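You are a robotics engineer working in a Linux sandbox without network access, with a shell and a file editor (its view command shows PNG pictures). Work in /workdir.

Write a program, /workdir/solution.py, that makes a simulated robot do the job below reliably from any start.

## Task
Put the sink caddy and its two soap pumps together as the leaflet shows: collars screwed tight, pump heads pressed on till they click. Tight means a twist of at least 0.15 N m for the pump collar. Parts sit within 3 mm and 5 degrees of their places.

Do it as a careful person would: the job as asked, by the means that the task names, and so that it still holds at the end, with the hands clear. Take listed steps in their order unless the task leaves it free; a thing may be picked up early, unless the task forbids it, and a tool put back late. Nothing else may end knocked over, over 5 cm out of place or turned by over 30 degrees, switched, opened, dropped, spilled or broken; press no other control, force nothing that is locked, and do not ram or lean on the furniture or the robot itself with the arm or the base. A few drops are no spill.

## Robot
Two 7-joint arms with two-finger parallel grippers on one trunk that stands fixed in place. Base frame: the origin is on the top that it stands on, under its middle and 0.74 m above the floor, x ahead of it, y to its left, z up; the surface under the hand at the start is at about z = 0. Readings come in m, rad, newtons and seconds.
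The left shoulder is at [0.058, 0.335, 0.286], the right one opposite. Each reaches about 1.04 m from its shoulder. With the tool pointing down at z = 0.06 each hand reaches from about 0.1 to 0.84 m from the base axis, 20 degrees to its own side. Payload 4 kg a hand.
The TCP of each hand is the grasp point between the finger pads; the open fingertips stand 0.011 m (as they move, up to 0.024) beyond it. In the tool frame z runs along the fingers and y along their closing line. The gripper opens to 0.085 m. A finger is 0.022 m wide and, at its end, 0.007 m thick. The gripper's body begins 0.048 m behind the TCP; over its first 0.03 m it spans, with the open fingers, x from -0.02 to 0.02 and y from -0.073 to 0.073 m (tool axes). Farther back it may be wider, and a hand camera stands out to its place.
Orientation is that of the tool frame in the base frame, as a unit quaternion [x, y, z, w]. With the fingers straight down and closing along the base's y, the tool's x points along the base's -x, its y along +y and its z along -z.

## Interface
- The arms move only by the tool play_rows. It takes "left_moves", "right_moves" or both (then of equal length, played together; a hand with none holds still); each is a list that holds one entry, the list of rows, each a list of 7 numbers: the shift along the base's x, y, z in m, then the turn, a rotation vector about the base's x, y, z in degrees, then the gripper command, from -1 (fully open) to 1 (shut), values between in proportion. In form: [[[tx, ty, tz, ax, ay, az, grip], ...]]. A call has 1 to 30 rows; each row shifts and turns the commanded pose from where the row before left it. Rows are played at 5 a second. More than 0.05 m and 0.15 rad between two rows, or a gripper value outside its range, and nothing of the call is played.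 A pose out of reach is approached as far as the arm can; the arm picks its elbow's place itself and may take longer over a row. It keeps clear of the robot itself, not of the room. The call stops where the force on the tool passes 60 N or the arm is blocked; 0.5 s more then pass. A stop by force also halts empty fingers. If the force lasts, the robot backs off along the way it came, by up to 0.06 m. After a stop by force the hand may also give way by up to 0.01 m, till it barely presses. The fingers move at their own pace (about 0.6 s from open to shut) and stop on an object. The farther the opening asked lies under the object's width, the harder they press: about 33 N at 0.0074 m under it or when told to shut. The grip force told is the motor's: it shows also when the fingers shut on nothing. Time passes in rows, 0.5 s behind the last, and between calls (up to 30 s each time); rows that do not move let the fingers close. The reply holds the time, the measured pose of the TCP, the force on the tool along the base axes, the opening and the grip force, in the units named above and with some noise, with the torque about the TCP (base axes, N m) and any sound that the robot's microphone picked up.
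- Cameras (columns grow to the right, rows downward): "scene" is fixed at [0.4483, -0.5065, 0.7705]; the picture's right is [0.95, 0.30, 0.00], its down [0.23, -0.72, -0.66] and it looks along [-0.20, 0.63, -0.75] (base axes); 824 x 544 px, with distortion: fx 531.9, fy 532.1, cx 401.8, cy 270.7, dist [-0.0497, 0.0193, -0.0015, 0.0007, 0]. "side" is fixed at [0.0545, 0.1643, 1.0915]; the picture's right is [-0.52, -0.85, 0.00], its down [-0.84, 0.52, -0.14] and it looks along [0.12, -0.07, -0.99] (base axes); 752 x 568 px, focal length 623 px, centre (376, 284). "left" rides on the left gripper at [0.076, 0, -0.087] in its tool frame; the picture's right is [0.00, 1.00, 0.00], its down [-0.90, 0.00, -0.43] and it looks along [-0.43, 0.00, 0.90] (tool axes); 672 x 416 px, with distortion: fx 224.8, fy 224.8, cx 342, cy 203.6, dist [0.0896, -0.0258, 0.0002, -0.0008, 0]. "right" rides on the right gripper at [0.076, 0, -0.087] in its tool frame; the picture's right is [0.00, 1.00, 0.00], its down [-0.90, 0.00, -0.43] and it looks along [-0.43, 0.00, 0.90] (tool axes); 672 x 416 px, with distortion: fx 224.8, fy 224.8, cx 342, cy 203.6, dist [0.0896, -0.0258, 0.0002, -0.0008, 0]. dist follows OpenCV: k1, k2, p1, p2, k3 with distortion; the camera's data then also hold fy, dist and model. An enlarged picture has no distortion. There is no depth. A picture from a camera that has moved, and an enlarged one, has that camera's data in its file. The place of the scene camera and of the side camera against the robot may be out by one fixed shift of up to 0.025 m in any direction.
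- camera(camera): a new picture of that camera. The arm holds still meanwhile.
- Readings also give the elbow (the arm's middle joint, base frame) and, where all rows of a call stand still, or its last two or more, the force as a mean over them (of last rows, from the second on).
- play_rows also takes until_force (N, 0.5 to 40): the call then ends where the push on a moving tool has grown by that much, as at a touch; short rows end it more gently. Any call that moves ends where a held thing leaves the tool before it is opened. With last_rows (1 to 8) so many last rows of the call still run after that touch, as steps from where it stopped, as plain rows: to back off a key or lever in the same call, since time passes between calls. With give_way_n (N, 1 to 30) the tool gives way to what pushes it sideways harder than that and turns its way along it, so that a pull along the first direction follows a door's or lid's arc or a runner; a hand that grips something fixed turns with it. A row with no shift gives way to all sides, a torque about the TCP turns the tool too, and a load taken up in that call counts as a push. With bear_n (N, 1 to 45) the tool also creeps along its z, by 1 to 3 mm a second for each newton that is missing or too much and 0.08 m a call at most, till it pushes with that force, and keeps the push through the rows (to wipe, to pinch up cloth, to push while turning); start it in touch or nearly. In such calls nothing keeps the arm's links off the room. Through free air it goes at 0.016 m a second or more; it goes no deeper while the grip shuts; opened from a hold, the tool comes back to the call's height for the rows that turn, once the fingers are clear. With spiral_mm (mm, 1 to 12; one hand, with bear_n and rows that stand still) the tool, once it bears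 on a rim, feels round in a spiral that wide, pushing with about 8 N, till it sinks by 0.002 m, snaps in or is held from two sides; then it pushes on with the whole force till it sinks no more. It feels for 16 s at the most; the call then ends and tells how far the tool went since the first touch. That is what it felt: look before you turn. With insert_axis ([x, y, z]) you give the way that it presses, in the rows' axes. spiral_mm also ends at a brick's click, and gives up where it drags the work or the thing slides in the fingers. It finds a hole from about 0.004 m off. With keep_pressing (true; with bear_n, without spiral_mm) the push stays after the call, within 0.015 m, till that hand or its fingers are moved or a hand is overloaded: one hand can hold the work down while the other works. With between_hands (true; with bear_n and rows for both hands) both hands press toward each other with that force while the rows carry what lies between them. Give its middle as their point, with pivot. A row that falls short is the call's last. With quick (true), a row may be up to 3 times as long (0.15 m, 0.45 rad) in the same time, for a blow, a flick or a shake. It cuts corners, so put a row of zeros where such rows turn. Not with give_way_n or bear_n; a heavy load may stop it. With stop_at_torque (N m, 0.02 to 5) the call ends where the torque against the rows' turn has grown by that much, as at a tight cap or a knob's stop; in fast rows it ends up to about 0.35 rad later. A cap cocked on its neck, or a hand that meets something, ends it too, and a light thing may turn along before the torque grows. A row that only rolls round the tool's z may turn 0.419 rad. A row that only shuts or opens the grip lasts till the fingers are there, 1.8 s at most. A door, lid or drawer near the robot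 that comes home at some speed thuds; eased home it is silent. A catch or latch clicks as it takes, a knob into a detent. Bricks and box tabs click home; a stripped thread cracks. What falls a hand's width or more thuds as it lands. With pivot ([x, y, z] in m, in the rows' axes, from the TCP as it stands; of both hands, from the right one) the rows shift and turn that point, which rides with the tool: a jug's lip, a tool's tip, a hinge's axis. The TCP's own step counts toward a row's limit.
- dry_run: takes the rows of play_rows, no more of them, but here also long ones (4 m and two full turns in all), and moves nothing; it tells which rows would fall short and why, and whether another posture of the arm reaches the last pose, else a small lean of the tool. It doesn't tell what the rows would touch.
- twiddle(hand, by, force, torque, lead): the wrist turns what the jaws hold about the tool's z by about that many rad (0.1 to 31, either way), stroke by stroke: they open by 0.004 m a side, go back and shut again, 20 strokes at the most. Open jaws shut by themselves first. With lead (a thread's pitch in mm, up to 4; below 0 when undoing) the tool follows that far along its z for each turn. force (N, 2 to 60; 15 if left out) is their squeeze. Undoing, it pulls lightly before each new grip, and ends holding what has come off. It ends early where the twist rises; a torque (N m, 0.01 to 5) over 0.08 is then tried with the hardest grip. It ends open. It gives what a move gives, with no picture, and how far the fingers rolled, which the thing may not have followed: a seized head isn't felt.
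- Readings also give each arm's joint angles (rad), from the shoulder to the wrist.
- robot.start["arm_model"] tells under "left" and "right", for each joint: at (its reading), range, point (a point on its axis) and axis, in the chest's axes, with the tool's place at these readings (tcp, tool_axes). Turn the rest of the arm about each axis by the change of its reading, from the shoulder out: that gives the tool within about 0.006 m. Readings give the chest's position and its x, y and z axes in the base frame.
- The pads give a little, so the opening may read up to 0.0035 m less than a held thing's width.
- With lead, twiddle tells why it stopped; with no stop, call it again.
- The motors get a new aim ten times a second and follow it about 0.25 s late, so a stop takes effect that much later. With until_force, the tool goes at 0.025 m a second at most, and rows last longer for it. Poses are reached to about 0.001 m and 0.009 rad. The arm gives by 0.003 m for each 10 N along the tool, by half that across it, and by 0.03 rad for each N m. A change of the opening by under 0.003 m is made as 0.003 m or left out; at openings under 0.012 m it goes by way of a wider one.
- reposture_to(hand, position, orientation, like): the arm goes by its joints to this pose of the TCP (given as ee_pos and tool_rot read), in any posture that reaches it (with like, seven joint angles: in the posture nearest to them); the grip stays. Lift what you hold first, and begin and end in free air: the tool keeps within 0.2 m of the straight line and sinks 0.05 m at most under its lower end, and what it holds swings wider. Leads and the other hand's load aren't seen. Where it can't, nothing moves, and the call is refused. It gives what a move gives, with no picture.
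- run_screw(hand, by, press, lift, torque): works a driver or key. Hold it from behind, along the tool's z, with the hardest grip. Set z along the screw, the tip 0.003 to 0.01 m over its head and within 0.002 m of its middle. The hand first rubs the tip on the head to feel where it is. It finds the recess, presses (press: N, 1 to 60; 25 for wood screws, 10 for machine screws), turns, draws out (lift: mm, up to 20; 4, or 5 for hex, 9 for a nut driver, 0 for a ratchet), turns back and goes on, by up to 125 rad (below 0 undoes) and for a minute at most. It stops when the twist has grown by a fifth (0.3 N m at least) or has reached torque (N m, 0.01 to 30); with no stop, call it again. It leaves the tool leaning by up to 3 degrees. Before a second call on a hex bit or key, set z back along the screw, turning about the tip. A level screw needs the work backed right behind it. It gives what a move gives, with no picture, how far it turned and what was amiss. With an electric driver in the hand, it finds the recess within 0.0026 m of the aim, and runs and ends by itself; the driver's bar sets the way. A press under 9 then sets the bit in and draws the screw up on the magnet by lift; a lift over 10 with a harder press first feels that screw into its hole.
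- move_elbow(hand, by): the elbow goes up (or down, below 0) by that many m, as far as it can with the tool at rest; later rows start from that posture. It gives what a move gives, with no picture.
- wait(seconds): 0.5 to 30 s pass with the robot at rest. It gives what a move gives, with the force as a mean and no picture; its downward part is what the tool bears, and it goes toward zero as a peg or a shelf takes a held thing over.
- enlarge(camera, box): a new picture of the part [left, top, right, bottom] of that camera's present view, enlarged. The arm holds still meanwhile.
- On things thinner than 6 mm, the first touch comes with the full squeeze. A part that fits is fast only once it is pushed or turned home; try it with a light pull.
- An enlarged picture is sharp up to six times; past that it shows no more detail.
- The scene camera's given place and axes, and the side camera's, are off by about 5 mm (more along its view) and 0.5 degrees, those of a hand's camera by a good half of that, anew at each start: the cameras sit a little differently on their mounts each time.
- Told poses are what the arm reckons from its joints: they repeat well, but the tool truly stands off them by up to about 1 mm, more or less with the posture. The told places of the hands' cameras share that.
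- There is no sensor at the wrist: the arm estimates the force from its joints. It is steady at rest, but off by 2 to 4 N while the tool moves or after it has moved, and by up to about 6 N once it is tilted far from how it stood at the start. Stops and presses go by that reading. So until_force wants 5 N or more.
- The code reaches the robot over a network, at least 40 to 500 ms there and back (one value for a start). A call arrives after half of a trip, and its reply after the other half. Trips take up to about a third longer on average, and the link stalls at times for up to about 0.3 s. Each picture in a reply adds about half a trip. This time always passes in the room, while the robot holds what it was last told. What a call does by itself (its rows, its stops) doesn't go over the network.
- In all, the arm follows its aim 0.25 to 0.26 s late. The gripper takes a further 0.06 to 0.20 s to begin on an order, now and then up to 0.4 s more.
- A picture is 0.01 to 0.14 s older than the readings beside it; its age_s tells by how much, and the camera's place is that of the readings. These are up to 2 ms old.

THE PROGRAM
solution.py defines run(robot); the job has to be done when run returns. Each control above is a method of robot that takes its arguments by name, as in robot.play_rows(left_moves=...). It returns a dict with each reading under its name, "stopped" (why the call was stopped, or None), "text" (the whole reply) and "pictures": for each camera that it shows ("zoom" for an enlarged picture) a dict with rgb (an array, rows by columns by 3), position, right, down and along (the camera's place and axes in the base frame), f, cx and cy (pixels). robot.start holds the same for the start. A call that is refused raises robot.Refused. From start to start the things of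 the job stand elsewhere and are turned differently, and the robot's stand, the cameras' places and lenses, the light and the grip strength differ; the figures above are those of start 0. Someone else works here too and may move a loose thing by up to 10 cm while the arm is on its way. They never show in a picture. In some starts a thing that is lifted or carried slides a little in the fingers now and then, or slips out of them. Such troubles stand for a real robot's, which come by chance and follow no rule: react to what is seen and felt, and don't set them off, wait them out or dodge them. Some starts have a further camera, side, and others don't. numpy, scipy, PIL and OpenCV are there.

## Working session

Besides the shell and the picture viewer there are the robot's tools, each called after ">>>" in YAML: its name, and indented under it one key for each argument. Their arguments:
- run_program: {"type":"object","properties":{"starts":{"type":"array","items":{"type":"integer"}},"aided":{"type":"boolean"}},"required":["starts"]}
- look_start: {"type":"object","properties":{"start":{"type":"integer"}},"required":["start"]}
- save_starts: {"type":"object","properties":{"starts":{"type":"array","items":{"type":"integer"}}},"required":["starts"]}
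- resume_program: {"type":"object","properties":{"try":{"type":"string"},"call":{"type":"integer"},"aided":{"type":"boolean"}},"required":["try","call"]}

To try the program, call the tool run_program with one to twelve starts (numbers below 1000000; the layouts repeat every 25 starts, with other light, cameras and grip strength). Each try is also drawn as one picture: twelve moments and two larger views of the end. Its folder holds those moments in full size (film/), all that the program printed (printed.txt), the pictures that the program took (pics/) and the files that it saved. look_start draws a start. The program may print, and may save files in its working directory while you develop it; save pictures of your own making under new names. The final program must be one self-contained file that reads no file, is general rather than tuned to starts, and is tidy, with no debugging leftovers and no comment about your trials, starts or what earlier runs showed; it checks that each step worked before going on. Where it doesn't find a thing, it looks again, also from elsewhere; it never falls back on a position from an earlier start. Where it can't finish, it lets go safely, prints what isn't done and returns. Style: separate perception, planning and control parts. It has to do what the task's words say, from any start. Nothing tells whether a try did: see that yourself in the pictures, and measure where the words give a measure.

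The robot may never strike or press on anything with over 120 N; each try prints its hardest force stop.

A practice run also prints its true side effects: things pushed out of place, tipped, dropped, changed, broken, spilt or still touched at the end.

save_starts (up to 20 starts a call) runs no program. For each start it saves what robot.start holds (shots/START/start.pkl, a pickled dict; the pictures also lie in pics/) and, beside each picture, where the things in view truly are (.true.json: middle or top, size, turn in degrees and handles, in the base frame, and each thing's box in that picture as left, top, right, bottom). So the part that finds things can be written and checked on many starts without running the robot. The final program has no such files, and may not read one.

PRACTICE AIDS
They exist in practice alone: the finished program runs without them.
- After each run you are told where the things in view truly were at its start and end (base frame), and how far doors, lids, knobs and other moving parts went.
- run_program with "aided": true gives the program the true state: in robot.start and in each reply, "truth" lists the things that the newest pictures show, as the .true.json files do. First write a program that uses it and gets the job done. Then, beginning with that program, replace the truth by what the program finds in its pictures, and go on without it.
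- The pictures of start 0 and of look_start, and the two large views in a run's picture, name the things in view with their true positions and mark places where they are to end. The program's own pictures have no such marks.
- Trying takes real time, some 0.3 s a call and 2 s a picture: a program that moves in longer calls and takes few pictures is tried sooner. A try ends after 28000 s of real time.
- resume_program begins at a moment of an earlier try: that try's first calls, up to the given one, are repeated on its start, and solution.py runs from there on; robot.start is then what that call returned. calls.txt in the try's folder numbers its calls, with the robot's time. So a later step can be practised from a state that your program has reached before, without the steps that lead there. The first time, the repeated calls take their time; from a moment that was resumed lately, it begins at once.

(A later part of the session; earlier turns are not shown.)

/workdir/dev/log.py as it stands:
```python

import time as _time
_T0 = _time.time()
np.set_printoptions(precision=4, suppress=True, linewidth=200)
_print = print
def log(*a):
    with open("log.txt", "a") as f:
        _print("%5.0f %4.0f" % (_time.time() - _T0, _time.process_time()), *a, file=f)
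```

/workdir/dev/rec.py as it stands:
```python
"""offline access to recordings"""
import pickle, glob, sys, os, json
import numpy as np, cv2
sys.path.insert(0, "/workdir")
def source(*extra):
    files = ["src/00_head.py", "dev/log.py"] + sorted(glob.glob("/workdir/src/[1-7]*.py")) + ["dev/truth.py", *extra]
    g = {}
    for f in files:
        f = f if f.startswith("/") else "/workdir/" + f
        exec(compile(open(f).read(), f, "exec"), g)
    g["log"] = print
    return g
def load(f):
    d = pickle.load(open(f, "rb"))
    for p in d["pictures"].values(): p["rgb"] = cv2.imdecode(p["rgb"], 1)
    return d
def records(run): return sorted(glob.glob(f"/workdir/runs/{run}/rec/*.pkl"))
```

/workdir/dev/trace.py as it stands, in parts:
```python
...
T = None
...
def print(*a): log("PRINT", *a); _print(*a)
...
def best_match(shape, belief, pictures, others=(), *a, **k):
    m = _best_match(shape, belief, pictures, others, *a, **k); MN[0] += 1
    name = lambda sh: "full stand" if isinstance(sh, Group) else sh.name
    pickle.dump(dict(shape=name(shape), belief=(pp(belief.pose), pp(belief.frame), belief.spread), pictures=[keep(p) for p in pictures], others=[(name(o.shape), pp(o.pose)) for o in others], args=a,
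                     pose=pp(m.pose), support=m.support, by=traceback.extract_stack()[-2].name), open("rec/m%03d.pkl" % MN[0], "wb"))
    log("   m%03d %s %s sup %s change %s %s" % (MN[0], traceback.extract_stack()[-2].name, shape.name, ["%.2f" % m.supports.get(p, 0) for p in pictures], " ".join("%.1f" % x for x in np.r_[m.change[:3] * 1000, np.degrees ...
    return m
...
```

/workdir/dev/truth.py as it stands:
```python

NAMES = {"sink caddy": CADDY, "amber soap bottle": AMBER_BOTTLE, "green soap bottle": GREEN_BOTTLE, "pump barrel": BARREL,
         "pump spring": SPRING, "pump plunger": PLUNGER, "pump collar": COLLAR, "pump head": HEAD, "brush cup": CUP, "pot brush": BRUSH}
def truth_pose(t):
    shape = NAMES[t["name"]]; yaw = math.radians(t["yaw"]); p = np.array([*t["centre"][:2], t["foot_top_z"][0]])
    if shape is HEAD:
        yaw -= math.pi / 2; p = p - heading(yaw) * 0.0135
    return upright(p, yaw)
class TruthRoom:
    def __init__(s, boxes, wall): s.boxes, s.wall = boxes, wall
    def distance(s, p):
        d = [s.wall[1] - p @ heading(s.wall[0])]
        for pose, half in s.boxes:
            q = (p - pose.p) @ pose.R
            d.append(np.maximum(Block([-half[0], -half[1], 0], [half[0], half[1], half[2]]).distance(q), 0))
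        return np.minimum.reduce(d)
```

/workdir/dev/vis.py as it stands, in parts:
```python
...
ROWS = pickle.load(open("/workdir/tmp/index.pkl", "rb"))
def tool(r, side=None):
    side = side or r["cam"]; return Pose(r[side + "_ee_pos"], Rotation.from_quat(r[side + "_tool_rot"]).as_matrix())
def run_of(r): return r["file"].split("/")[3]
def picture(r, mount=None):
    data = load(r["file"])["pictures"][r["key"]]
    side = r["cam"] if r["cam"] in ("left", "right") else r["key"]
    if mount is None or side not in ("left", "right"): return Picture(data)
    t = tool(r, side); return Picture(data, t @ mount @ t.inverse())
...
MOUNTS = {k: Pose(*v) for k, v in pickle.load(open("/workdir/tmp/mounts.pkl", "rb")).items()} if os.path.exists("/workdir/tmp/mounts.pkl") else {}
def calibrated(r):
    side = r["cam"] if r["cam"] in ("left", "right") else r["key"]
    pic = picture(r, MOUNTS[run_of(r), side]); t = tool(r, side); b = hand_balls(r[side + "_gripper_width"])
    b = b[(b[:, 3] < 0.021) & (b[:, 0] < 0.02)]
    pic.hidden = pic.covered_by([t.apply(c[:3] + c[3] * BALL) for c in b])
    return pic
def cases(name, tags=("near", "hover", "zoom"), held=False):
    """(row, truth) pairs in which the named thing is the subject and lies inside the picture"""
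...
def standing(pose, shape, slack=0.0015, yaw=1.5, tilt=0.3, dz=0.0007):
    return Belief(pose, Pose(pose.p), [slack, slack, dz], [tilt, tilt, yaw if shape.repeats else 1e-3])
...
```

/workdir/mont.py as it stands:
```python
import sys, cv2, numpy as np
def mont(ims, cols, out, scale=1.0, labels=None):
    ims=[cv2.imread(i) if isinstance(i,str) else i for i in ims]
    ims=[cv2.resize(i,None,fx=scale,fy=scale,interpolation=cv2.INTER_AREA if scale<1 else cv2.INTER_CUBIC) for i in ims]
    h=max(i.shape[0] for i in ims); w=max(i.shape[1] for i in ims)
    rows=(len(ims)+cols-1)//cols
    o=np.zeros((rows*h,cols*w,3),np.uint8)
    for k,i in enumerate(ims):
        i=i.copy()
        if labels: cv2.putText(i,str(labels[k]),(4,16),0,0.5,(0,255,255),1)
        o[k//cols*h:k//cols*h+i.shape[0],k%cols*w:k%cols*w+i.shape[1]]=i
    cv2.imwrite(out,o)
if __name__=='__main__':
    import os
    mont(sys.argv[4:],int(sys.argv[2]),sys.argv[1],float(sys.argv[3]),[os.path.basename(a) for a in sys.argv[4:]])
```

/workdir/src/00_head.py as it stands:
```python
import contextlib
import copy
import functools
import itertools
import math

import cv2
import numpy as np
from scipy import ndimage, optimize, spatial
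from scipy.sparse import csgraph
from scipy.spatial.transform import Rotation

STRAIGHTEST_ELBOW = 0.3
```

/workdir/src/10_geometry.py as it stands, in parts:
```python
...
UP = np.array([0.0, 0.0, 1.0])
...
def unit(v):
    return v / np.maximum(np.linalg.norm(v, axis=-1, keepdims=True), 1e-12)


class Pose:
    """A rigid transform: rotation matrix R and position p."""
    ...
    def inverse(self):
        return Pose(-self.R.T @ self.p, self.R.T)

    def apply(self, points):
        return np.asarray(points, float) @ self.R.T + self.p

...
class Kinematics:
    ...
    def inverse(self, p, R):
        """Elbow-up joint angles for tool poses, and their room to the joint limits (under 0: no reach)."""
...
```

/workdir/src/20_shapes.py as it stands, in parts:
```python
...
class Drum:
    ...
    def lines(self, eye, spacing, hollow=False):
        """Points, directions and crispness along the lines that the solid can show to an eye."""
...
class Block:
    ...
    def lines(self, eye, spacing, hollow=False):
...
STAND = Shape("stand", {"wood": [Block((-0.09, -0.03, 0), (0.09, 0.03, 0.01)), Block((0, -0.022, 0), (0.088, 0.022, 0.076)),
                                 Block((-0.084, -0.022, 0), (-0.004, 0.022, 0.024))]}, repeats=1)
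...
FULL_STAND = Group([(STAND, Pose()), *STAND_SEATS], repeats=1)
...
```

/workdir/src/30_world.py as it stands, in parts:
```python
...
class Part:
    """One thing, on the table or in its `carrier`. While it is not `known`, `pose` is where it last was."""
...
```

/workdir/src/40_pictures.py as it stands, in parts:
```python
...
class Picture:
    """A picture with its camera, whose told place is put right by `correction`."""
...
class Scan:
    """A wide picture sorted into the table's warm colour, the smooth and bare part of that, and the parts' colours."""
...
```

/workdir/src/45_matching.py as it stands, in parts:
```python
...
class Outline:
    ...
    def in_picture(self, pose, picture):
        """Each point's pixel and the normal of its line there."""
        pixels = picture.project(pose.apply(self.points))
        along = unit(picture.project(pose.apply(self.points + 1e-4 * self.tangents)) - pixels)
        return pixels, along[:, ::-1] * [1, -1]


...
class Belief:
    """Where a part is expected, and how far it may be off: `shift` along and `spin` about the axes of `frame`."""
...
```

```bash
cd /workdir; cat > dev/tr.py <<'EOF'
"""access to the traces of online runs"""
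from rec import *
from mont import mont
G = source(); globals().update({k: v for k, v in G.items() if not k.startswith("__")})
np.set_printoptions(precision=2, suppress=True, linewidth=200)
SHAPES = {s.name: s for s in NAMES.values()}; SHAPES.update({"stand": STAND, "full stand": FULL_STAND})
def rundir(run): return glob.glob(f"/workdir/runs/{run}*")[0]
def pic(run, n):
    d = pickle.load(open(f"{rundir(run)}/rec/p{n:03d}.pkl", "rb")); p = Picture.__new__(Picture)
    p.rgb = cv2.imdecode(d["rgb"], 1); p.size = np.array(p.rgb.shape[1::-1]); p.hidden = cv2.imdecode(d["hidden"], 0) > 0
    p.camera = Pose(*d["camera"]); p.focal, p.centre, p.distortion, p.truth, p.call, p.n = d["focal"], d["centre"], d["distortion"], d["truth"], d["call"], n
    return p
def mrec(run, n):
    d = pickle.load(open(f"{rundir(run)}/rec/m{n:03d}.pkl", "rb"))
    b = Belief(Pose(*d["belief"][0]), Pose(*d["belief"][1]), [0] * 3, [0] * 3); b.spread = d["belief"][2]
    d.update(belief=b, shape=SHAPES[d["shape"]], pics=[pic(run, k) for k in d["pictures"]], pose=Pose(*d["pose"]), others=[Part(SHAPES[n], Pose(*p)) for n, p in d["others"]])
    return d
def nearest_truth(p, shape, at):
    ts = [t for t in p.truth if NAMES.get(t["name"]) is shape]
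    return min(ts, key=lambda t: np.linalg.norm(t["centre"] - at)) if ts else None
def bgr(p): return (255 * (p.rgb[..., ::-1] / 255.) ** 0.8).astype(np.uint8)
def drawn(p, shape, pose, others=(), outline=Outline, im=None, col=None):
    im = bgr(p) if im is None else im; lines = outline(shape, pose, p, others)
    for q, c in zip(lines.in_picture(pose, p)[0], lines.crisp):
        cv2.circle(im, tuple(np.rint(q * 16).astype(int)), 18, col or ((0, 255, 0) if c else (255, 0, 255)), -1, cv2.LINE_AA, 4)
    return im
def show(run, ms, out="/workdir/tmp/m1.png", cols=3, scale=0.75):
    ims, labels = [], []
    for n in ms:
        d = mrec(run, n); p = d["pics"][-1]
        ims.append(drawn(p, d["shape"], d["pose"], d["others"], PadOutline if d["by"] == "calibrate" else Outline)); labels.append("m%d %s %.2f" % (n, d["shape"].name, d["support"]))
    mont(ims, cols, out, scale, labels)
if __name__ == "__main__":
    if sys.argv[2] == "p": mont([bgr(pic(sys.argv[1], int(k))) for k in sys.argv[3:]], 3 if len(sys.argv) > 7 else 2, "/workdir/tmp/m1.png", 0.75 if len(sys.argv) > 7 else 1, sys.argv[3:])
    else: show(sys.argv[1], list(map(int, sys.argv[2:])), cols=3 if len(sys.argv) > 6 else 2, scale=0.75 if len(sys.argv) > 6 else 1)
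EOF
cd dev; export OMP_NUM_THREADS=1; cat > x1.py <<'EOF'
from tr import *
CAM = np.array([[0,1,0],[-0.9,0,-0.43],[-0.43,0,0.9]]).T
for n in range(87,141):
    d = mrec("020", n); p = d["pics"][-1]; s = d["shape"]; t = nearest_truth(p, s, d["pose"].p)
    if not t: continue
    e = 1000*(d["pose"].apply(s.middle) - truth_pose(t).apply(s.middle))
    # zoom pictures have their own axes; use camera x axis horizontally
    r = p.camera.R[:,0]; y = unit(r*[1,1,0]); x = np.cross(y, -UP)
    print(n, d["by"], s.name, "%.2f"%d["support"], p.camera.p, "yaw %.0f"%math.degrees(math.atan2(x[1],x[0])), e, "tool", np.array([e@x, e@y]))
EOF
python3 x1.py; python3 tr.py 020 1 24 97 103
```

```text
87 measure amber bottle 0.82 [0.29 0.2  0.3 ] yaw -12 [-1.18 -0.35  0.44] tool [-1.08  0.6 ]
88 measure amber bottle 0.84 [0.29 0.2  0.27] yaw -15 [-1.18 -0.3   0.49] tool [-1.06  0.6 ]
89 measure caddy 0.87 [0.45 0.11 0.3 ] yaw 11 [-1.06 -0.49 -0.87] tool [-1.14  0.27]
90 measure caddy 0.90 [0.45 0.11 0.25] yaw 11 [-1.09 -0.53 -1.07] tool [-1.17  0.31]
91 measure_held amber bottle 0.71 [0.45 0.11 0.25] yaw 11 [-1.21 -0.21  1.32] tool [-1.23 -0.03]
92 measure_held amber bottle 0.71 [0.45 0.11 0.25] yaw 11 [-1.28 -0.22  1.23] tool [-1.3  -0.04]
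93 measure green bottle 0.80 [ 0.35 -0.16  0.3 ] yaw 66 [ 1.07 -2.03  0.17] tool [-1.42  1.8 ]
94 measure green bottle 0.82 [ 0.35 -0.17  0.26] yaw 66 [ 1.13 -2.11  0.32] tool [-1.45  1.9 ]
95 measure caddy 0.93 [0.3  0.07 0.3 ] yaw 12 [-0.2  -3.36 -0.62] tool [-0.87  3.25]
96 measure caddy 0.94 [0.3  0.07 0.24] yaw 12 [-0.08 -3.19 -0.23] tool [-0.75  3.1 ]
97 measure_held green bottle 0.31 [0.3  0.07 0.24] yaw 12 [-1.98  0.34  0.23] tool [-1.86 -0.75]
98 measure_held green bottle 0.34 [0.3  0.07 0.24] yaw 12 [-2.22  0.26 -1.76] tool [-2.12 -0.72]
99 measure barrel 0.77 [ 0.26 -0.19  0.34] yaw -17 [-1.87 -2.31 -0.31] tool [-1.13  2.75]
100 measure barrel 0.79 [ 0.26 -0.2   0.26] yaw -17 [-2.06 -1.94 -0.17] tool [-1.39  2.47]
101 measure amber bottle 0.91 [0.41 0.07 0.38] yaw -18 [-1.6  -2.98  1.36] tool [-0.58  3.33]
102 measure amber bottle 0.79 [0.44 0.06 0.37] yaw -18 [-1.75 -3.01  1.07] tool [-0.75  3.4 ]
103 measure_held barrel 0.32 [0.44 0.06 0.37] yaw -18 [-0.55 -0.91  0.27] tool [-0.24  1.04]
104 measure_held barrel 0.34 [0.44 0.06 0.37] yaw -18 [-0.58 -0.85  0.51] tool [-0.29  0.99]
105 measure barrel 0.82 [ 0.3  -0.22  0.34] yaw -17 [-0.76 -2.83 -0.29] tool [0.1  2.93]
106 measure barrel 0.81 [ 0.29 -0.22  0.26] yaw -17 [-0.94 -2.47 -0.44] tool [-0.17  2.64]
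107 measure green bottle 0.91 [0.26 0.05 0.38] yaw -18 [-1.93 -2.72  0.52] tool [-0.99  3.18]
108 measure green bottle 0.72 [0.3  0.03 0.36] yaw -19 [-1.87 -2.71  0.73] tool [-0.91  3.16]
109 measure_held barrel 0.27 [0.3  0.03 0.36] yaw -19 [-0.4  -1.73  0.12] tool [0.17 1.76]
110 measure_held barrel 0.31 [0.3  0.03 0.36] yaw -19 [-0.83 -1.5   1.52] tool [-0.31  1.68]
111 measure spring 0.73 [ 0.49 -0.27  0.26] yaw -20 [-1.84 -2.89  0.35] tool [-0.75  3.34]
112 measure spring 0.68 [ 0.48 -0.27  0.16] yaw -20 [-1.13 -2.83  0.88] tool [-0.1   3.05]
113 measure barrel 0.92 [0.41 0.07 0.31] yaw -18 [-1.55 -2.34  0.07] tool [-0.74  2.71]
114 measure barrel 0.88 [0.45 0.06 0.29] yaw -18 [-1.96 -2.18 -0.55] tool [-1.18  2.69]
115 measure barrel 0.90 [0.41 0.07 0.3 ] yaw -18 [-2.16 -2.41 -0.39] tool [-1.3   2.97]
116 measure barrel 0.78 [0.45 0.06 0.29] yaw -18 [-2.17 -2.35 -0.61] tool [-1.32  2.91]
117 measure barrel 0.92 [0.41 0.07 0.3 ] yaw -18 [-1.84 -2.36 -0.34] tool [-1.    2.82]
118 measure barrel 0.85 [0.45 0.06 0.29] yaw -18 [-2.23 -2.1  -1.19] tool [-1.48  2.68]
119 measure barrel 0.90 [0.41 0.07 0.3 ] yaw -18 [-2.04 -2.11 -0.65] tool [-1.27  2.65]
120 measure barrel 0.86 [0.45 0.06 0.29] yaw -18 [-2.1  -2.21 -0.78] tool [-1.32  2.75]
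121 measure barrel 0.91 [0.41 0.07 0.3 ] yaw -19 [-1.67 -2.33 -0.44] tool [-0.85  2.74]
122 measure barrel 0.88 [0.45 0.06 0.29] yaw -18 [-2.   -2.18 -1.1 ] tool [-1.22  2.69]
123 measure barrel 0.89 [0.42 0.07 0.3 ] yaw -18 [-1.92 -2.1  -0.51] tool [-1.17  2.6 ]
124 measure barrel 0.85 [0.45 0.06 0.29] yaw -18 [-1.96 -2.1  -0.34] tool [-1.21  2.61]
125 measure spring 0.66 [ 0.45 -0.11  0.26] yaw -20 [-0.9   0.03  0.17] tool [-0.86  0.28]
126 measure spring 0.69 [ 0.45 -0.11  0.16] yaw -20 [-0.81  0.15  0.2 ] tool [-0.81  0.14]
127 measure barrel 0.92 [0.41 0.08 0.31] yaw -19 [-1.19 -0.15 -0.38] tool [-1.08  0.52]
128 measure barrel 0.76 [0.45 0.07 0.29] yaw -19 [-1.17 -0.11 -0.5 ] tool [-1.07  0.48]
129 measure spring 0.61 [0.24 0.23 0.24] yaw -0 [-1.71  0.12  0.55] tool [-1.71 -0.11]
130 measure spring 0.65 [0.24 0.23 0.13] yaw -0 [-1.8   0.29  0.09] tool [-1.8  -0.28]
131 measure barrel 0.81 [0.29 0.06 0.29] yaw 1 [-1.58 -0.18 -0.56] tool [-1.58  0.15]
132 measure barrel 0.79 [0.33 0.06 0.27] yaw 1 [-1.68 -0.22 -0.11] tool [-1.69  0.18]
133 measure plunger 0.93 [ 0.04 -0.09  0.28] yaw 153 [ 0.49 -0.03 -0.24] tool [-0.46  0.19]
134 measure plunger 0.88 [ 0.04 -0.09  0.19] yaw 153 [ 0.39 -0.2  -0.28] tool [-0.44  0.  ]
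135 measure barrel 0.90 [0.33 0.08 0.33] yaw -168 [-0.    0.02 -0.3 ] tool [-0.    0.02]
136 measure barrel 0.84 [0.3  0.08 0.32] yaw -168 [ 0.53 -0.01 -0.57] tool [-0.51 -0.12]
137 measure_held plunger 0.84 [0.3  0.08 0.32] yaw -168 [ 0.13 -0.12 -0.68] tool [-0.1  -0.14]
138 measure_held plunger 0.85 [0.3  0.08 0.32] yaw -168 [ 0.43 -0.06 -1.01] tool [-0.41 -0.15]
139 measure plunger 0.90 [ 0.08 -0.11  0.28] yaw 153 [ 1.1  -0.05 -0.2 ] tool [-1.01  0.45]
140 measure plunger 0.60 [ 0.08 -0.11  0.2 ] yaw 153 [ 1.03 -0.5   0.08] tool [-1.14  0.02]
```

View /workdir/tmp/m1.png

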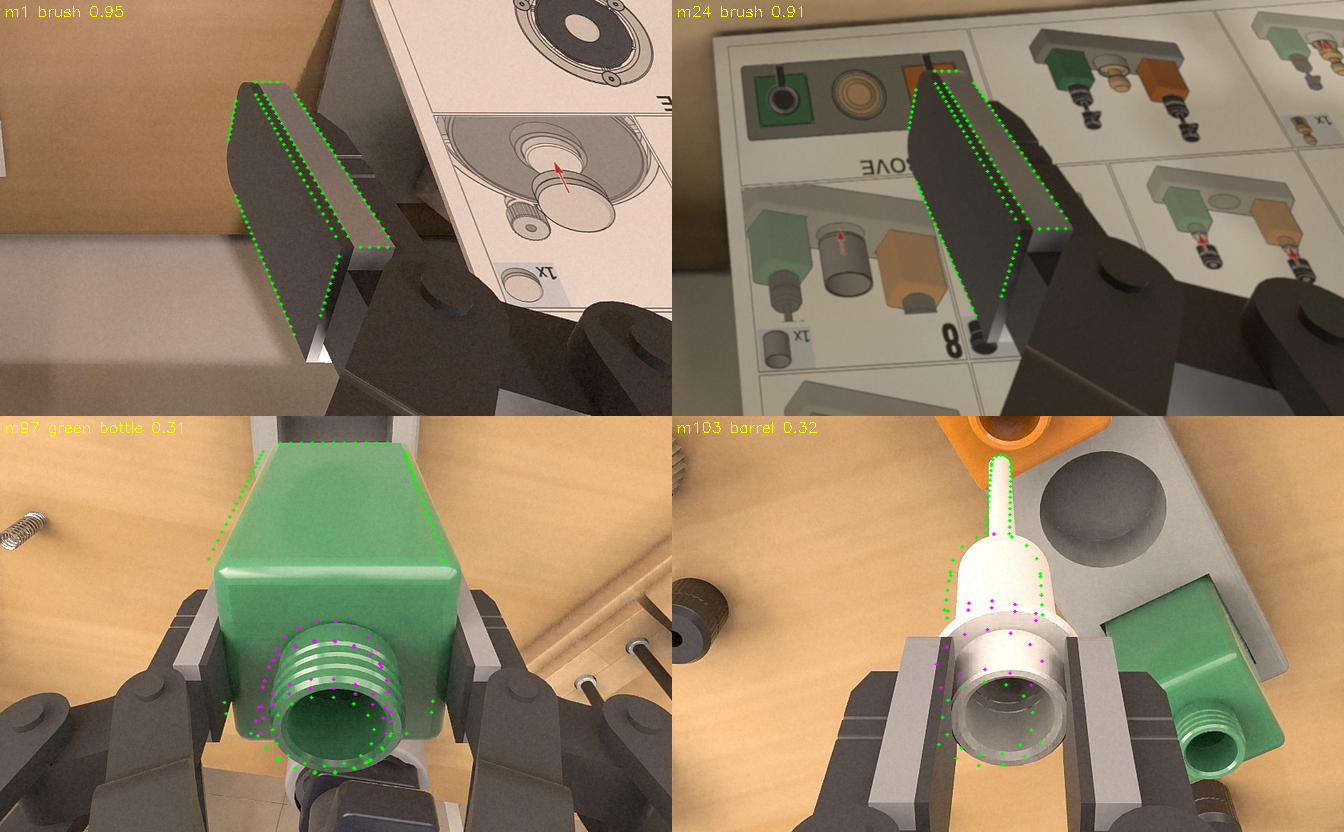

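```bash
cd /workdir/dev; export OMP_NUM_THREADS=1; cat > x1.py <<'EOF'
from vis import *
np.set_printoptions(precision=2, suppress=True, linewidth=200)
print(ROWS[0].keys())
for run in ("017_start27","017_start29"):
  for side in ("left","right"):
    rows=[r for r in ROWS if run_of(r)==run and r["key"]==side]
    for r in rows[::max(1,len(rows)//8)]:
        D=r["data"]; t=tool(r,side); rel=t.inverse()@Pose(D["position"], np.array([D["right"],D["down"],D["along"]]).T)
        print(run, side, r["tag"][:12], "yaw %4.0f"%math.degrees(math.atan2(t.R[1,0],t.R[0,0])), rel.p*1000, np.degrees(Rotation.from_matrix(rel.R).as_rotvec()))
EOF
python3 x1.py; cat ../runs/020_start25/pics/003_left.json; sed -n 1,6p ../runs/020_start25/calls.txt | cut -c1-200
```

```text
dict_keys(['file', 'cam', 'key', 'tag', 'data', 'truth', 'left_ee_pos', 'left_tool_rot', 'left_ft_force', 'left_ft_torque', 'left_gripper_width', 'left_grasp_force', 'left_joint angles', 'left_elbow', 'right_ee_pos', 'right_tool_rot', 'right_ft_force', 'right_ft_torque', 'right_gripper_width', 'right_grasp_force', 'right_joint angles', 'right_elbow'])
017_start27 left start yaw -180 [ 75.2   -0.55 -86.5 ] [-20.04 -19.99  88.33]
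017_start27 left survey yaw   83 [ 76.34   1.46 -86.72] [-19.98 -20.12  88.32]
017_start27 left survey yaw   91 [ 75.72   1.29 -86.73] [-19.99 -20.03  88.23]
017_start27 left survey yaw   60 [ 76.47   1.2  -86.65] [-20.02 -20.01  88.37]
017_start27 left survey yaw  112 [ 76.19  -0.16 -86.7 ] [-20.15 -19.96  88.32]
017_start27 left survey yaw  -71 [ 76.82  -1.24 -86.67] [-19.99 -19.88  88.29]
017_start27 left survey yaw   -3 [ 77.55   0.44 -86.58] [-20.09 -20.    88.34]
017_start27 left wide yaw   35 [ 77.07   0.91 -86.93] [-20.02 -20.04  88.26]
017_start27 right start yaw  180 [ 76.5   -0.22 -85.9 ] [-20.01 -20.03  88.25]
017_start27 right survey yaw   32 [ 75.86   0.54 -86.48] [-19.99 -19.99  88.43]
017_start27 right survey yaw  -40 [ 76.11  -0.25 -86.48] [-19.9  -19.73  88.19]
017_start27 right survey yaw   92 [ 76.11  -0.56 -86.03] [-19.99 -19.99  88.19]
017_start27 right survey yaw    3 [ 76.1    0.14 -85.99] [-20.13 -19.92  88.36]
017_start27 right survey yaw -163 [ 76.88  -0.91 -85.78] [-20.02 -19.9   88.15]
017_start27 right survey yaw    0 [ 75.83   0.8  -86.15] [-19.89 -19.95  88.5 ]
017_start27 right fallen amber yaw  -20 [ 76.61   0.87 -86.39] [-20.02 -19.97  88.4 ]
017_start27 right wide yaw -114 [ 76.4    0.22 -86.13] [-19.89 -20.01  88.31]
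017_start27 right fallen colla yaw   21 [ 76.13   0.2  -86.17] [-20.03 -19.89  88.27]
017_start29 left start yaw  180 [ 75.67   1.33 -86.65] [-20.06 -20.14  88.4 ]
017_start29 left survey yaw   -3 [ 77.23  -1.74 -86.7 ] [-20.12 -19.81  88.33]
017_start29 left survey yaw    0 [ 77.56  -1.31 -87.21] [-19.97 -19.71  88.55]
017_start29 left survey yaw  -23 [ 77.06  -1.63 -85.8 ] [-20.15 -19.89  88.4 ]
017_start29 left survey yaw   20 [ 76.68  -0.84 -86.75] [-20.01 -19.69  88.56]
017_start29 left survey yaw   28 [ 78.07   0.26 -87.19] [-19.93 -20.08  88.25]
017_start29 left wide yaw  117 [ 76.99   0.89 -87.01] [-20.02 -19.96  88.48]
017_start29 right start yaw  180 [ 76.1   -0.25 -86.2 ] [-20.04 -20.    88.35]
017_start29 right survey yaw   72 [ 76.77   0.21 -85.85] [-20.16 -19.96  88.2 ]
017_start29 right survey yaw    8 [ 77.08   0.33 -86.08] [-19.96 -19.97  88.26]
017_start29 right survey yaw  -71 [ 76.92   0.12 -85.92] [-19.84 -19.91  88.5 ]
017_start29 right survey yaw  -23 [ 77.46   0.27 -86.17] [-19.91 -19.99  88.46]
017_start29 right survey yaw   60 [ 76.15   0.84 -86.07] [-20.09 -19.92  88.59]
017_start29 right survey yaw  -37 [ 77.12   0.14 -85.65] [-19.99 -20.2   88.31]
017_start29 right survey yaw -169 [ 75.06  -0.71 -86.12] [-20.   -19.74  88.43]
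{"position": [0.3502, 0.4805, 0.3558], "right": [0.001, 1.0, -0.0022], "down": [0.9032, 0.0, 0.4292], "along": [0.4292, -0.0023, -0.9032], "f": 224.8, "cx": 342.0, "cy": 203.6, "fy": 224.8, "dist": [0.0896, -0.0258, 0.0002, -0.0008, 0], "model": "radial", "age_s": 0.051}1 1.4 s enlarge
2 2.1 s enlarge
3 3.0 s camera
4 4.9 s enlarge
5 5.7 s enlarge
6 6.5 s enlarge
```

```bash
cd /workdir/dev; export OMP_NUM_THREADS=1; for i in 001 002 004 005 007; do cat ../runs/020_start25/pics/${i}_zoom.json; echo; done; cat > x1.py <<'EOF'
from vis import *
np.set_printoptions(precision=2, suppress=True, linewidth=200)
d=load(ROWS[40]["file"]); print(d.keys()); print(d["text"][:700])
for run in sorted({run_of(r) for r in ROWS}):
  for side in ("left","right"):
    rows=[r for r in ROWS if run_of(r)==run and r["key"]==side]
    if len(rows)<5: continue
    rel=[tool(r,side).inverse()@Pose(r["data"]["position"], np.array([r["data"]["right"],r["data"]["down"],r["data"]["along"]]).T) for r in rows]
    rv=np.array([np.degrees(Rotation.from_matrix(x.R).as_rotvec()) for x in rel]); P=np.array([x.p for x in rel])*1000
    # base shift + tool offset
    A=np.concatenate([np.c_[tool(r,side).R[:2,:2], np.eye(2)] for r in rows]); b=np.concatenate([(np.array(r["data"]["position"])-tool(r,side).p-tool(r,side).R[:,2]*-0.0865)[:2] for r in rows])*1000
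    x=np.linalg.lstsq(A,b,rcond=None)[0]
    print(run, side, len(rows), rv.mean(0), rv.std(0), P.mean(0), P.std(0), "fit", x, "res %.2f"%np.std(A@x-b))
EOF
python3 x1.py
```

```text
{"position": [0.3502, 0.4805, 0.3558], "right": [0.001, 1.0, -0.0022], "down": [0.9032, 0.0, 0.4292], "along": [0.4292, -0.0023, -0.9032], "f": 649.7, "cx": 650.2, "cy": -36.3, "age_s": 0.041}
{"position": [0.3502, 0.4805, 0.3558], "right": [0.001, 1.0, -0.0021], "down": [0.9032, 0.0, 0.4292], "along": [0.4292, -0.0023, -0.9032], "f": 649.7, "cx": 5.4, "cy": -36.3, "age_s": 0.025}
{"position": [0.3502, 0.4805, 0.3558], "right": [0.001, 1.0, -0.0022], "down": [0.9032, 0.0, 0.4292], "along": [0.4292, -0.0023, -0.9032], "f": 615.1, "cx": 893.9, "cy": 531.8, "age_s": 0.018}
{"position": [0.3502, 0.4805, 0.3558], "right": [0.001, 1.0, -0.0022], "down": [0.9032, 0.0, 0.4292], "along": [0.4292, -0.0023, -0.9032], "f": 506.7, "cx": 735.6, "cy": 332.1, "age_s": 0.037}
{"position": [0.3502, 0.4805, 0.3558], "right": [0.001, 1.0, -0.0022], "down": [0.9032, 0.0, 0.4292], "along": [0.4292, -0.0023, -0.9032], "f": 592.6, "cx": 97.3, "cy": 509.3, "age_s": 0.042}
dict_keys(['left_ee_pos', 'left_tool_rot', 'left_ft_force', 'left_ft_torque', 'left_gripper_width', 'left_grasp_force', 'left_joint angles', 'left_elbow', 'right_ee_pos', 'right_tool_rot', 'right_ft_force', 'right_ft_torque', 'right_gripper_width', 'right_grasp_force', 'right_joint angles', 'right_elbow', "left joints allow a turn about the tool's z of", 'stopped', 'taken', 'truth', 'pictures', 'tag', 'cam'])Traceback (most recent call last):
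  File "/workdir/dev/x1.py", line 3, in <module>
    d=load(ROWS[40]["file"]); print(d.keys()); print(d["text"][:700])
                                                     ~^^^^^^^^
KeyError: 'text'
```

```bash
cd /workdir/dev; export OMP_NUM_THREADS=1; sed -i 's/; print(d\["text"\]\[:700\])//; s/print(d.keys())/pass/' x1.py; python3 x1.py; cat t_acc.py; cat t_pads.py
```

```text
015_start0 left 13 [-19.96 -19.97  88.31] [0.09 0.09 0.07] [ 76.79  -0.   -86.74] [1.25 0.98 0.2 ] fit [76.34 -0.01  1.29 -0.95] res 0.29
015_start0 right 9 [-20.02 -19.92  88.31] [0.06 0.05 0.07] [ 76.22  -0.24 -85.93] [0.27 0.33 0.24] fit [76.35 -0.22 -0.14 -0.28] res 0.22
015_start26 left 10 [-19.94 -19.97  88.29] [0.12 0.09 0.1 ] [ 76.73   0.5  -86.91] [0.94 1.2  0.38] fit [76.35  0.02  1.49  0.67] res 0.27
015_start26 right 9 [-19.92 -19.97  88.3 ] [0.13 0.1  0.06] [ 76.23   0.2  -86.05] [0.66 0.61 0.2 ] fit [76.26  0.24  0.3  -0.8 ] res 0.21
017_start27 left 8 [-20.04 -20.    88.31] [0.05 0.06 0.04] [ 76.42   0.42 -86.68] [0.7  0.92 0.12] fit [76.41 -0.12  1.11 -0.4 ] res 0.34
017_start27 right 10 [-19.99 -19.94  88.3 ] [0.07 0.08 0.11] [ 76.25   0.08 -86.15] [0.32 0.55 0.23] fit [76.29 -0.05 -0.23 -0.41] res 0.31
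017_start28 left 6 [-20.   -19.99  88.44] [0.08 0.11 0.05] [ 76.04   0.01 -86.59] [0.93 1.04 0.3 ] fit [76.26 -0.08 -0.18 -1.39] res 0.14
017_start28 right 9 [-20.   -19.99  88.44] [0.07 0.1  0.04] [ 76.24  -0.07 -86.2 ] [0.51 0.19 0.1 ] fit [76.23 -0.05 -0.4   0.22] res 0.22
017_start29 left 7 [-20.04 -19.9   88.42] [0.07 0.16 0.1 ] [ 77.04  -0.43 -86.76] [0.69 1.16 0.44] fit [76.43 -0.08  0.88  1.09] res 0.42
017_start29 right 8 [-20.   -19.96  88.39] [0.09 0.12 0.12] [ 76.58   0.12 -86.  ] [0.72 0.42 0.18] fit [76.44  0.05  0.59 -0.36] res 0.35
017_start30 left 8 [-19.99 -19.96  88.39] [0.06 0.1  0.14] [ 76.48  -0.65 -86.98] [0.95 1.64 0.25] fit [76.25 -0.25  1.13  1.52] res 0.35
017_start30 right 6 [-19.95 -19.89  88.31] [0.06 0.06 0.06] [ 76.1   -0.22 -86.  ] [0.41 0.44 0.12] fit [76.07 -0.18  0.52 -0.25] res 0.11
017_start31 left 8 [-19.94 -19.95  88.44] [0.1  0.1  0.13] [ 75.68   0.25 -86.91] [1.22 1.31 0.2 ] fit [76.21  0.04  1.09 -1.45] res 0.33
017_start31 right 7 [-19.95 -19.92  88.42] [0.1  0.21 0.1 ] [ 76.2   -0.17 -86.07] [0.62 0.58 0.35] fit [76.27 -0.11 -0.32 -0.47] res 0.45
017_start32 left 8 [-20.   -20.02  88.33] [0.1  0.08 0.05] [ 76.54  -0.32 -86.7 ] [1.26 0.63 0.16] fit [76.47  0.03 -1.41  0.14] res 0.22
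017_start32 right 7 [-19.98 -20.03  88.35] [0.1  0.11 0.06] [ 76.34  -0.12 -86.06] [0.25 0.49 0.26] fit [76.27  0.01  0.11  0.47] res 0.21
017_start33 left 9 [-19.97 -19.97  88.3 ] [0.07 0.07 0.08] [ 75.95  -0.32 -86.74] [0.65 0.64 0.24] fit [76.21 -0.16 -0.92 -0.09] res 0.19
017_start33 right 8 [-20.   -19.93  88.31] [0.09 0.07 0.06] [ 76.24   0.08 -86.34] [0.22 0.44 0.17] fit [76.21  0.07  0.01  0.39] res 0.22
017_start34 left 8 [-19.88 -20.04  88.51] [0.08 0.1  0.05] [ 76.25   0.16 -86.87] [0.72 1.06 0.18] fit [76.25  0.28 -1.18  0.39] res 0.24
017_start34 right 6 [-19.94 -19.96  88.51] [0.07 0.14 0.1 ] [ 76.02  -0.   -86.24] [0.31 0.26 0.23] fit [76.05 -0.    0.13  0.23] res 0.22
017_start35 left 7 [-19.96 -19.99  88.38] [0.05 0.07 0.04] [ 76.54   0.37 -86.76] [1.01 0.4  0.29] fit [76.44  0.01  1.08 -0.25] res 0.23
017_start35 right 8 [-20.01 -19.98  88.32] [0.04 0.09 0.05] [ 76.41  -0.08 -86.32] [0.28 0.41 0.26] fit [76.28 -0.13 -0.02 -0.43] res 0.20
017_start36 left 6 [-20.03 -19.97  88.47] [0.08 0.1  0.04] [ 76.1   -0.51 -86.72] [1.27 0.85 0.22] fit [76.3   0.05 -1.53  0.48] res 0.24
017_start36 right 8 [-20.   -20.04  88.41] [0.07 0.12 0.1 ] [ 76.42   0.15 -86.01] [0.62 0.56 0.18] fit [76.24 -0.1   0.29  0.77] res 0.25
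"""accuracy of single-picture fits: static vs truth (tool frame), hover vs near consistency, held y-offset"""
from vis import *
out = []
for name in sys.argv[2].split(","):
    shape = NAMES[name]
    for held in (False, True):
        for r, t, s in cases(name, ("lifted", "carried", "back") if held else ("near", "hover", "zoom"), held):
            if not r["tag"].endswith((shape.name, name)): continue
            pic = calibrated(r); pose = truth_pose(t); T = tool(r); others = []
            if held:
                pic.hidden[:] = False; y = T.inverse().apply(pose.apply(shape.middle))[1]; pose = pose.shifted(-y * T.R[:, 1])
                b = Belief(pose, Pose(T.p, T.R), [0.002, 0.0006, 0.003], [0.5, 2.5, 1.5 if shape.repeats else 0.5])
            else:
                b = standing(pose, shape, 0.002, tilt=1.0 if name in ("pump barrel", "pump plunger") else 0.2, dz=0.0007)
                if name in ("pump barrel", "pump plunger"): others = [Part(Shape("s", {"wood": turned((0, 30), ((58 if name == "pump barrel" else 10), 30))}), Pose(pose.p))]
            m = best_match(shape, b, [pic], others, tolerance=0.001)
            if m.views: out.append(dict(name=name, held=held, run=run_of(r), side=r["cam"], tag=r["tag"].split()[0], file=r["file"], T=(T.p, T.R), truth=truth_pose(t).p, p=m.pose.p, R=m.pose.R, sup=m.support, err=m.error, n=m.views[0][1].crisp.sum(), dist=np.linalg.norm(pic.camera.p - m.pose.p), tilt=t["tilt"]))
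pickle.dump(out, open(sys.argv[1], "wb"))
from vis import *
import time
mounts = {}; ims = []; labs = []; res = []
for run in sorted({run_of(r) for r in ROWS}):
    for side in ("left", "right"):
        rs = [r for r in ROWS if run_of(r) == run and r["tag"] == "fingers" and r["cam"] == side and r[side + "_gripper_width"] > 0.08]
        pics = [picture(r) for r in rs]; t = tool(rs[0]); cam = t.inverse() @ pics[0].camera
        t0 = time.time()
        m = best_match(BRUSH, Belief(t, t @ Pose(cam.p), [0.003] * 3, [0.35] * 3), pics, tolerance=0.0007, outline=PadOutline)
        mount = (t.inverse() @ m.pose).inverse(); mounts[run, side] = (mount.p, mount.R)
        print(run, side, "sup %.2f" % m.support, (m.change[:3] * 1000).round(2), np.degrees(m.change[3:]).round(2), "err", (m.error[:3] * 1000).round(2), np.degrees(m.error[3:]).round(2), "%.1fs" % (time.time() - t0))
        row = []
        for pic, lines in m.views:
            px, n = lines.in_picture(m.pose, pic); miss, cl = nearest_edges(pic, px, n, 4)
            P = lines.points * [1, 1, 1]; sg = np.sign(P[:, 1]); P[:, 1] = abs(P[:, 1])
            seg = np.argmin([rod_distance(P, a, b) for a, b in PAD_EDGES], 0)
            row.append([np.median(miss[seg == k] * sg[seg == k]) if (seg == k).any() else np.nan for k in range(len(PAD_EDGES))])
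            if len(ims) < 8: ims.append(crop(pic, lines, m.pose)); labs.append(run + side)
        res.append(row)
res = np.array(res); print(np.nanmedian(res, 0).round(2)); print(np.nanstd(res, 0).round(2))
pickle.dump(mounts, open("/workdir/tmp/mounts.pkl", "wb")); mont(ims, 4, "/workdir/tmp/m.png", 1, labs)
```

```bash
cd /workdir/dev; export OMP_NUM_THREADS=1; cat > x1.py <<'EOF'
from vis import *
np.set_printoptions(precision=2, suppress=True, linewidth=200)
mode=sys.argv[1]; out={}
cal={}
for run in sorted({run_of(r) for r in ROWS}):
    for side in ("left", "right"):
        rs = [r for r in ROWS if run_of(r) == run and r["tag"] == "fingers" and r["cam"] == side and r[side + "_gripper_width"] > 0.08]
        t=tool(rs[0]); told=picture(rs[0]).camera; cal[run,side]=((t.inverse()@told), MOUNTS[run,side]@t.inverse()@told)
for name in ("amber soap bottle","green soap bottle","pump collar","brush cup","pump head"):
    shape=NAMES[name]
    for r,t,s in cases(name,("near","hover")):
        if not r["tag"].endswith((shape.name,name)): continue
        pic=calibrated(r); T=tool(r); nom,mount=cal[run_of(r),r["cam"]]; told=picture(r).camera
        if mode=="B": pic.camera=T@mount
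        if mode=="C": pic.camera=Pose(T.p,told.R@nom.R.T)@mount
        pose=truth_pose(t); m=best_match(shape,standing(pose,shape,0.002,tilt=0.2,dz=0.001),[pic],[],tolerance=0.001)
        if m.support>0.5: out.setdefault((run_of(r),r["cam"]),[]).append(1000*(m.pose.apply(shape.middle)-pose.apply(shape.middle)))
res=np.concatenate([np.array(v)-np.mean(v,0) for v in out.values() if len(v)>3])
print(mode,len(res),res.std(0)); print(np.array([np.mean(v,0) for k,v in out.items() if len(v)>3 and k[1]=="left"]).T);print(np.array([np.mean(v,0) for k,v in out.items() if len(v)>3 and k[1]=="right"]).T)
EOF
(python3 x1.py A > /tmp/a.txt; python3 x1.py B >/tmp/b.txt) & python3 x1.py C > /tmp/c.txt; wait; cat /tmp/a.txt /tmp/b.txt /tmp/c.txt
```

```text
A 129 [0.61 0.68 0.32]
[[ 0.34 -2.04  1.72 -0.29 -1.75 -1.3  -1.18]
 [ 0.18 -0.66 -1.14  0.59 -0.19 -1.63 -0.59]
 [ 0.23  0.7  -0.57 -0.64  0.17 -0.23 -0.32]]
[[ 0.79 -1.07  0.88 -0.32  0.06 -0.08  0.3   0.21  0.62 -0.43]
 [-1.31 -0.5  -0.71 -0.5   0.58  0.1  -0.19 -0.58  1.01 -0.4 ]
 [ 0.19  0.2  -0.51 -0.23 -0.07 -0.22 -0.12 -0.22 -0.07  0.07]]
B 129 [0.45 0.5  0.36]
[[ 0.16 -1.1   0.31 -0.74 -0.04 -0.34  0.08]
 [-0.19 -1.36  0.02  1.43 -0.27  0.29  0.3 ]
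 [ 0.28  0.52 -0.41 -0.78  0.01 -0.35 -0.24]]
[[ 0.78 -0.35  0.11  0.37 -0.07  0.07  0.53  0.21  0.47 -0.49]
 [-0.56  0.04  0.04 -0.1  -0.01  0.22 -0.41 -0.13  0.57 -0.1 ]
 [ 0.14  0.36 -0.39 -0.3   0.07 -0.01  0.09 -0.13 -0.34  0.  ]]
C 129 [0.47 0.46 0.32]
[[ 0.05 -0.71  0.47 -0.86 -0.05 -0.43  0.04]
 [-0.37 -1.32  0.1   0.99 -0.31  0.3   0.13]
 [ 0.32  0.68 -0.48 -0.82  0.02 -0.36 -0.25]]
[[ 0.82 -0.32  0.37  0.39 -0.25  0.13  0.38  0.22  0.5  -0.43]
 [-0.7  -0.35 -0.05 -0.17  0.09  0.34 -0.36 -0.05  0.67  0.07]
 [ 0.14  0.21 -0.35 -0.4   0.16 -0.04 -0.04 -0.14 -0.21  0.01]]
```

```bash
cd /workdir; python3 mont.py tmp/m1.png 4 0.46 $(for k in 0 1 2 3 4 5 6 7 8 9 10 11; do ls shots/$k/pics/000_scene.png; done); cd dev; python3 - <<'EOF'
from tr import *
ks=[2,27,40,51,56,64,69,73,77,81,85,89,90,94,98,102]
ims=[]
for k in ks:
    p=pic("020",k); s=Scan(p); im=bgr(p)
    cs,_=cv2.findContours(s.table.astype(np.uint8),cv2.RETR_LIST,cv2.CHAIN_APPROX_NONE); cv2.drawContours(im,cs,-1,(255,0,0),2); ims.append(im)
mont(ims,4,"/workdir/tmp/m2.png",0.56,ks)
EOF
```

```text
(no output)
```

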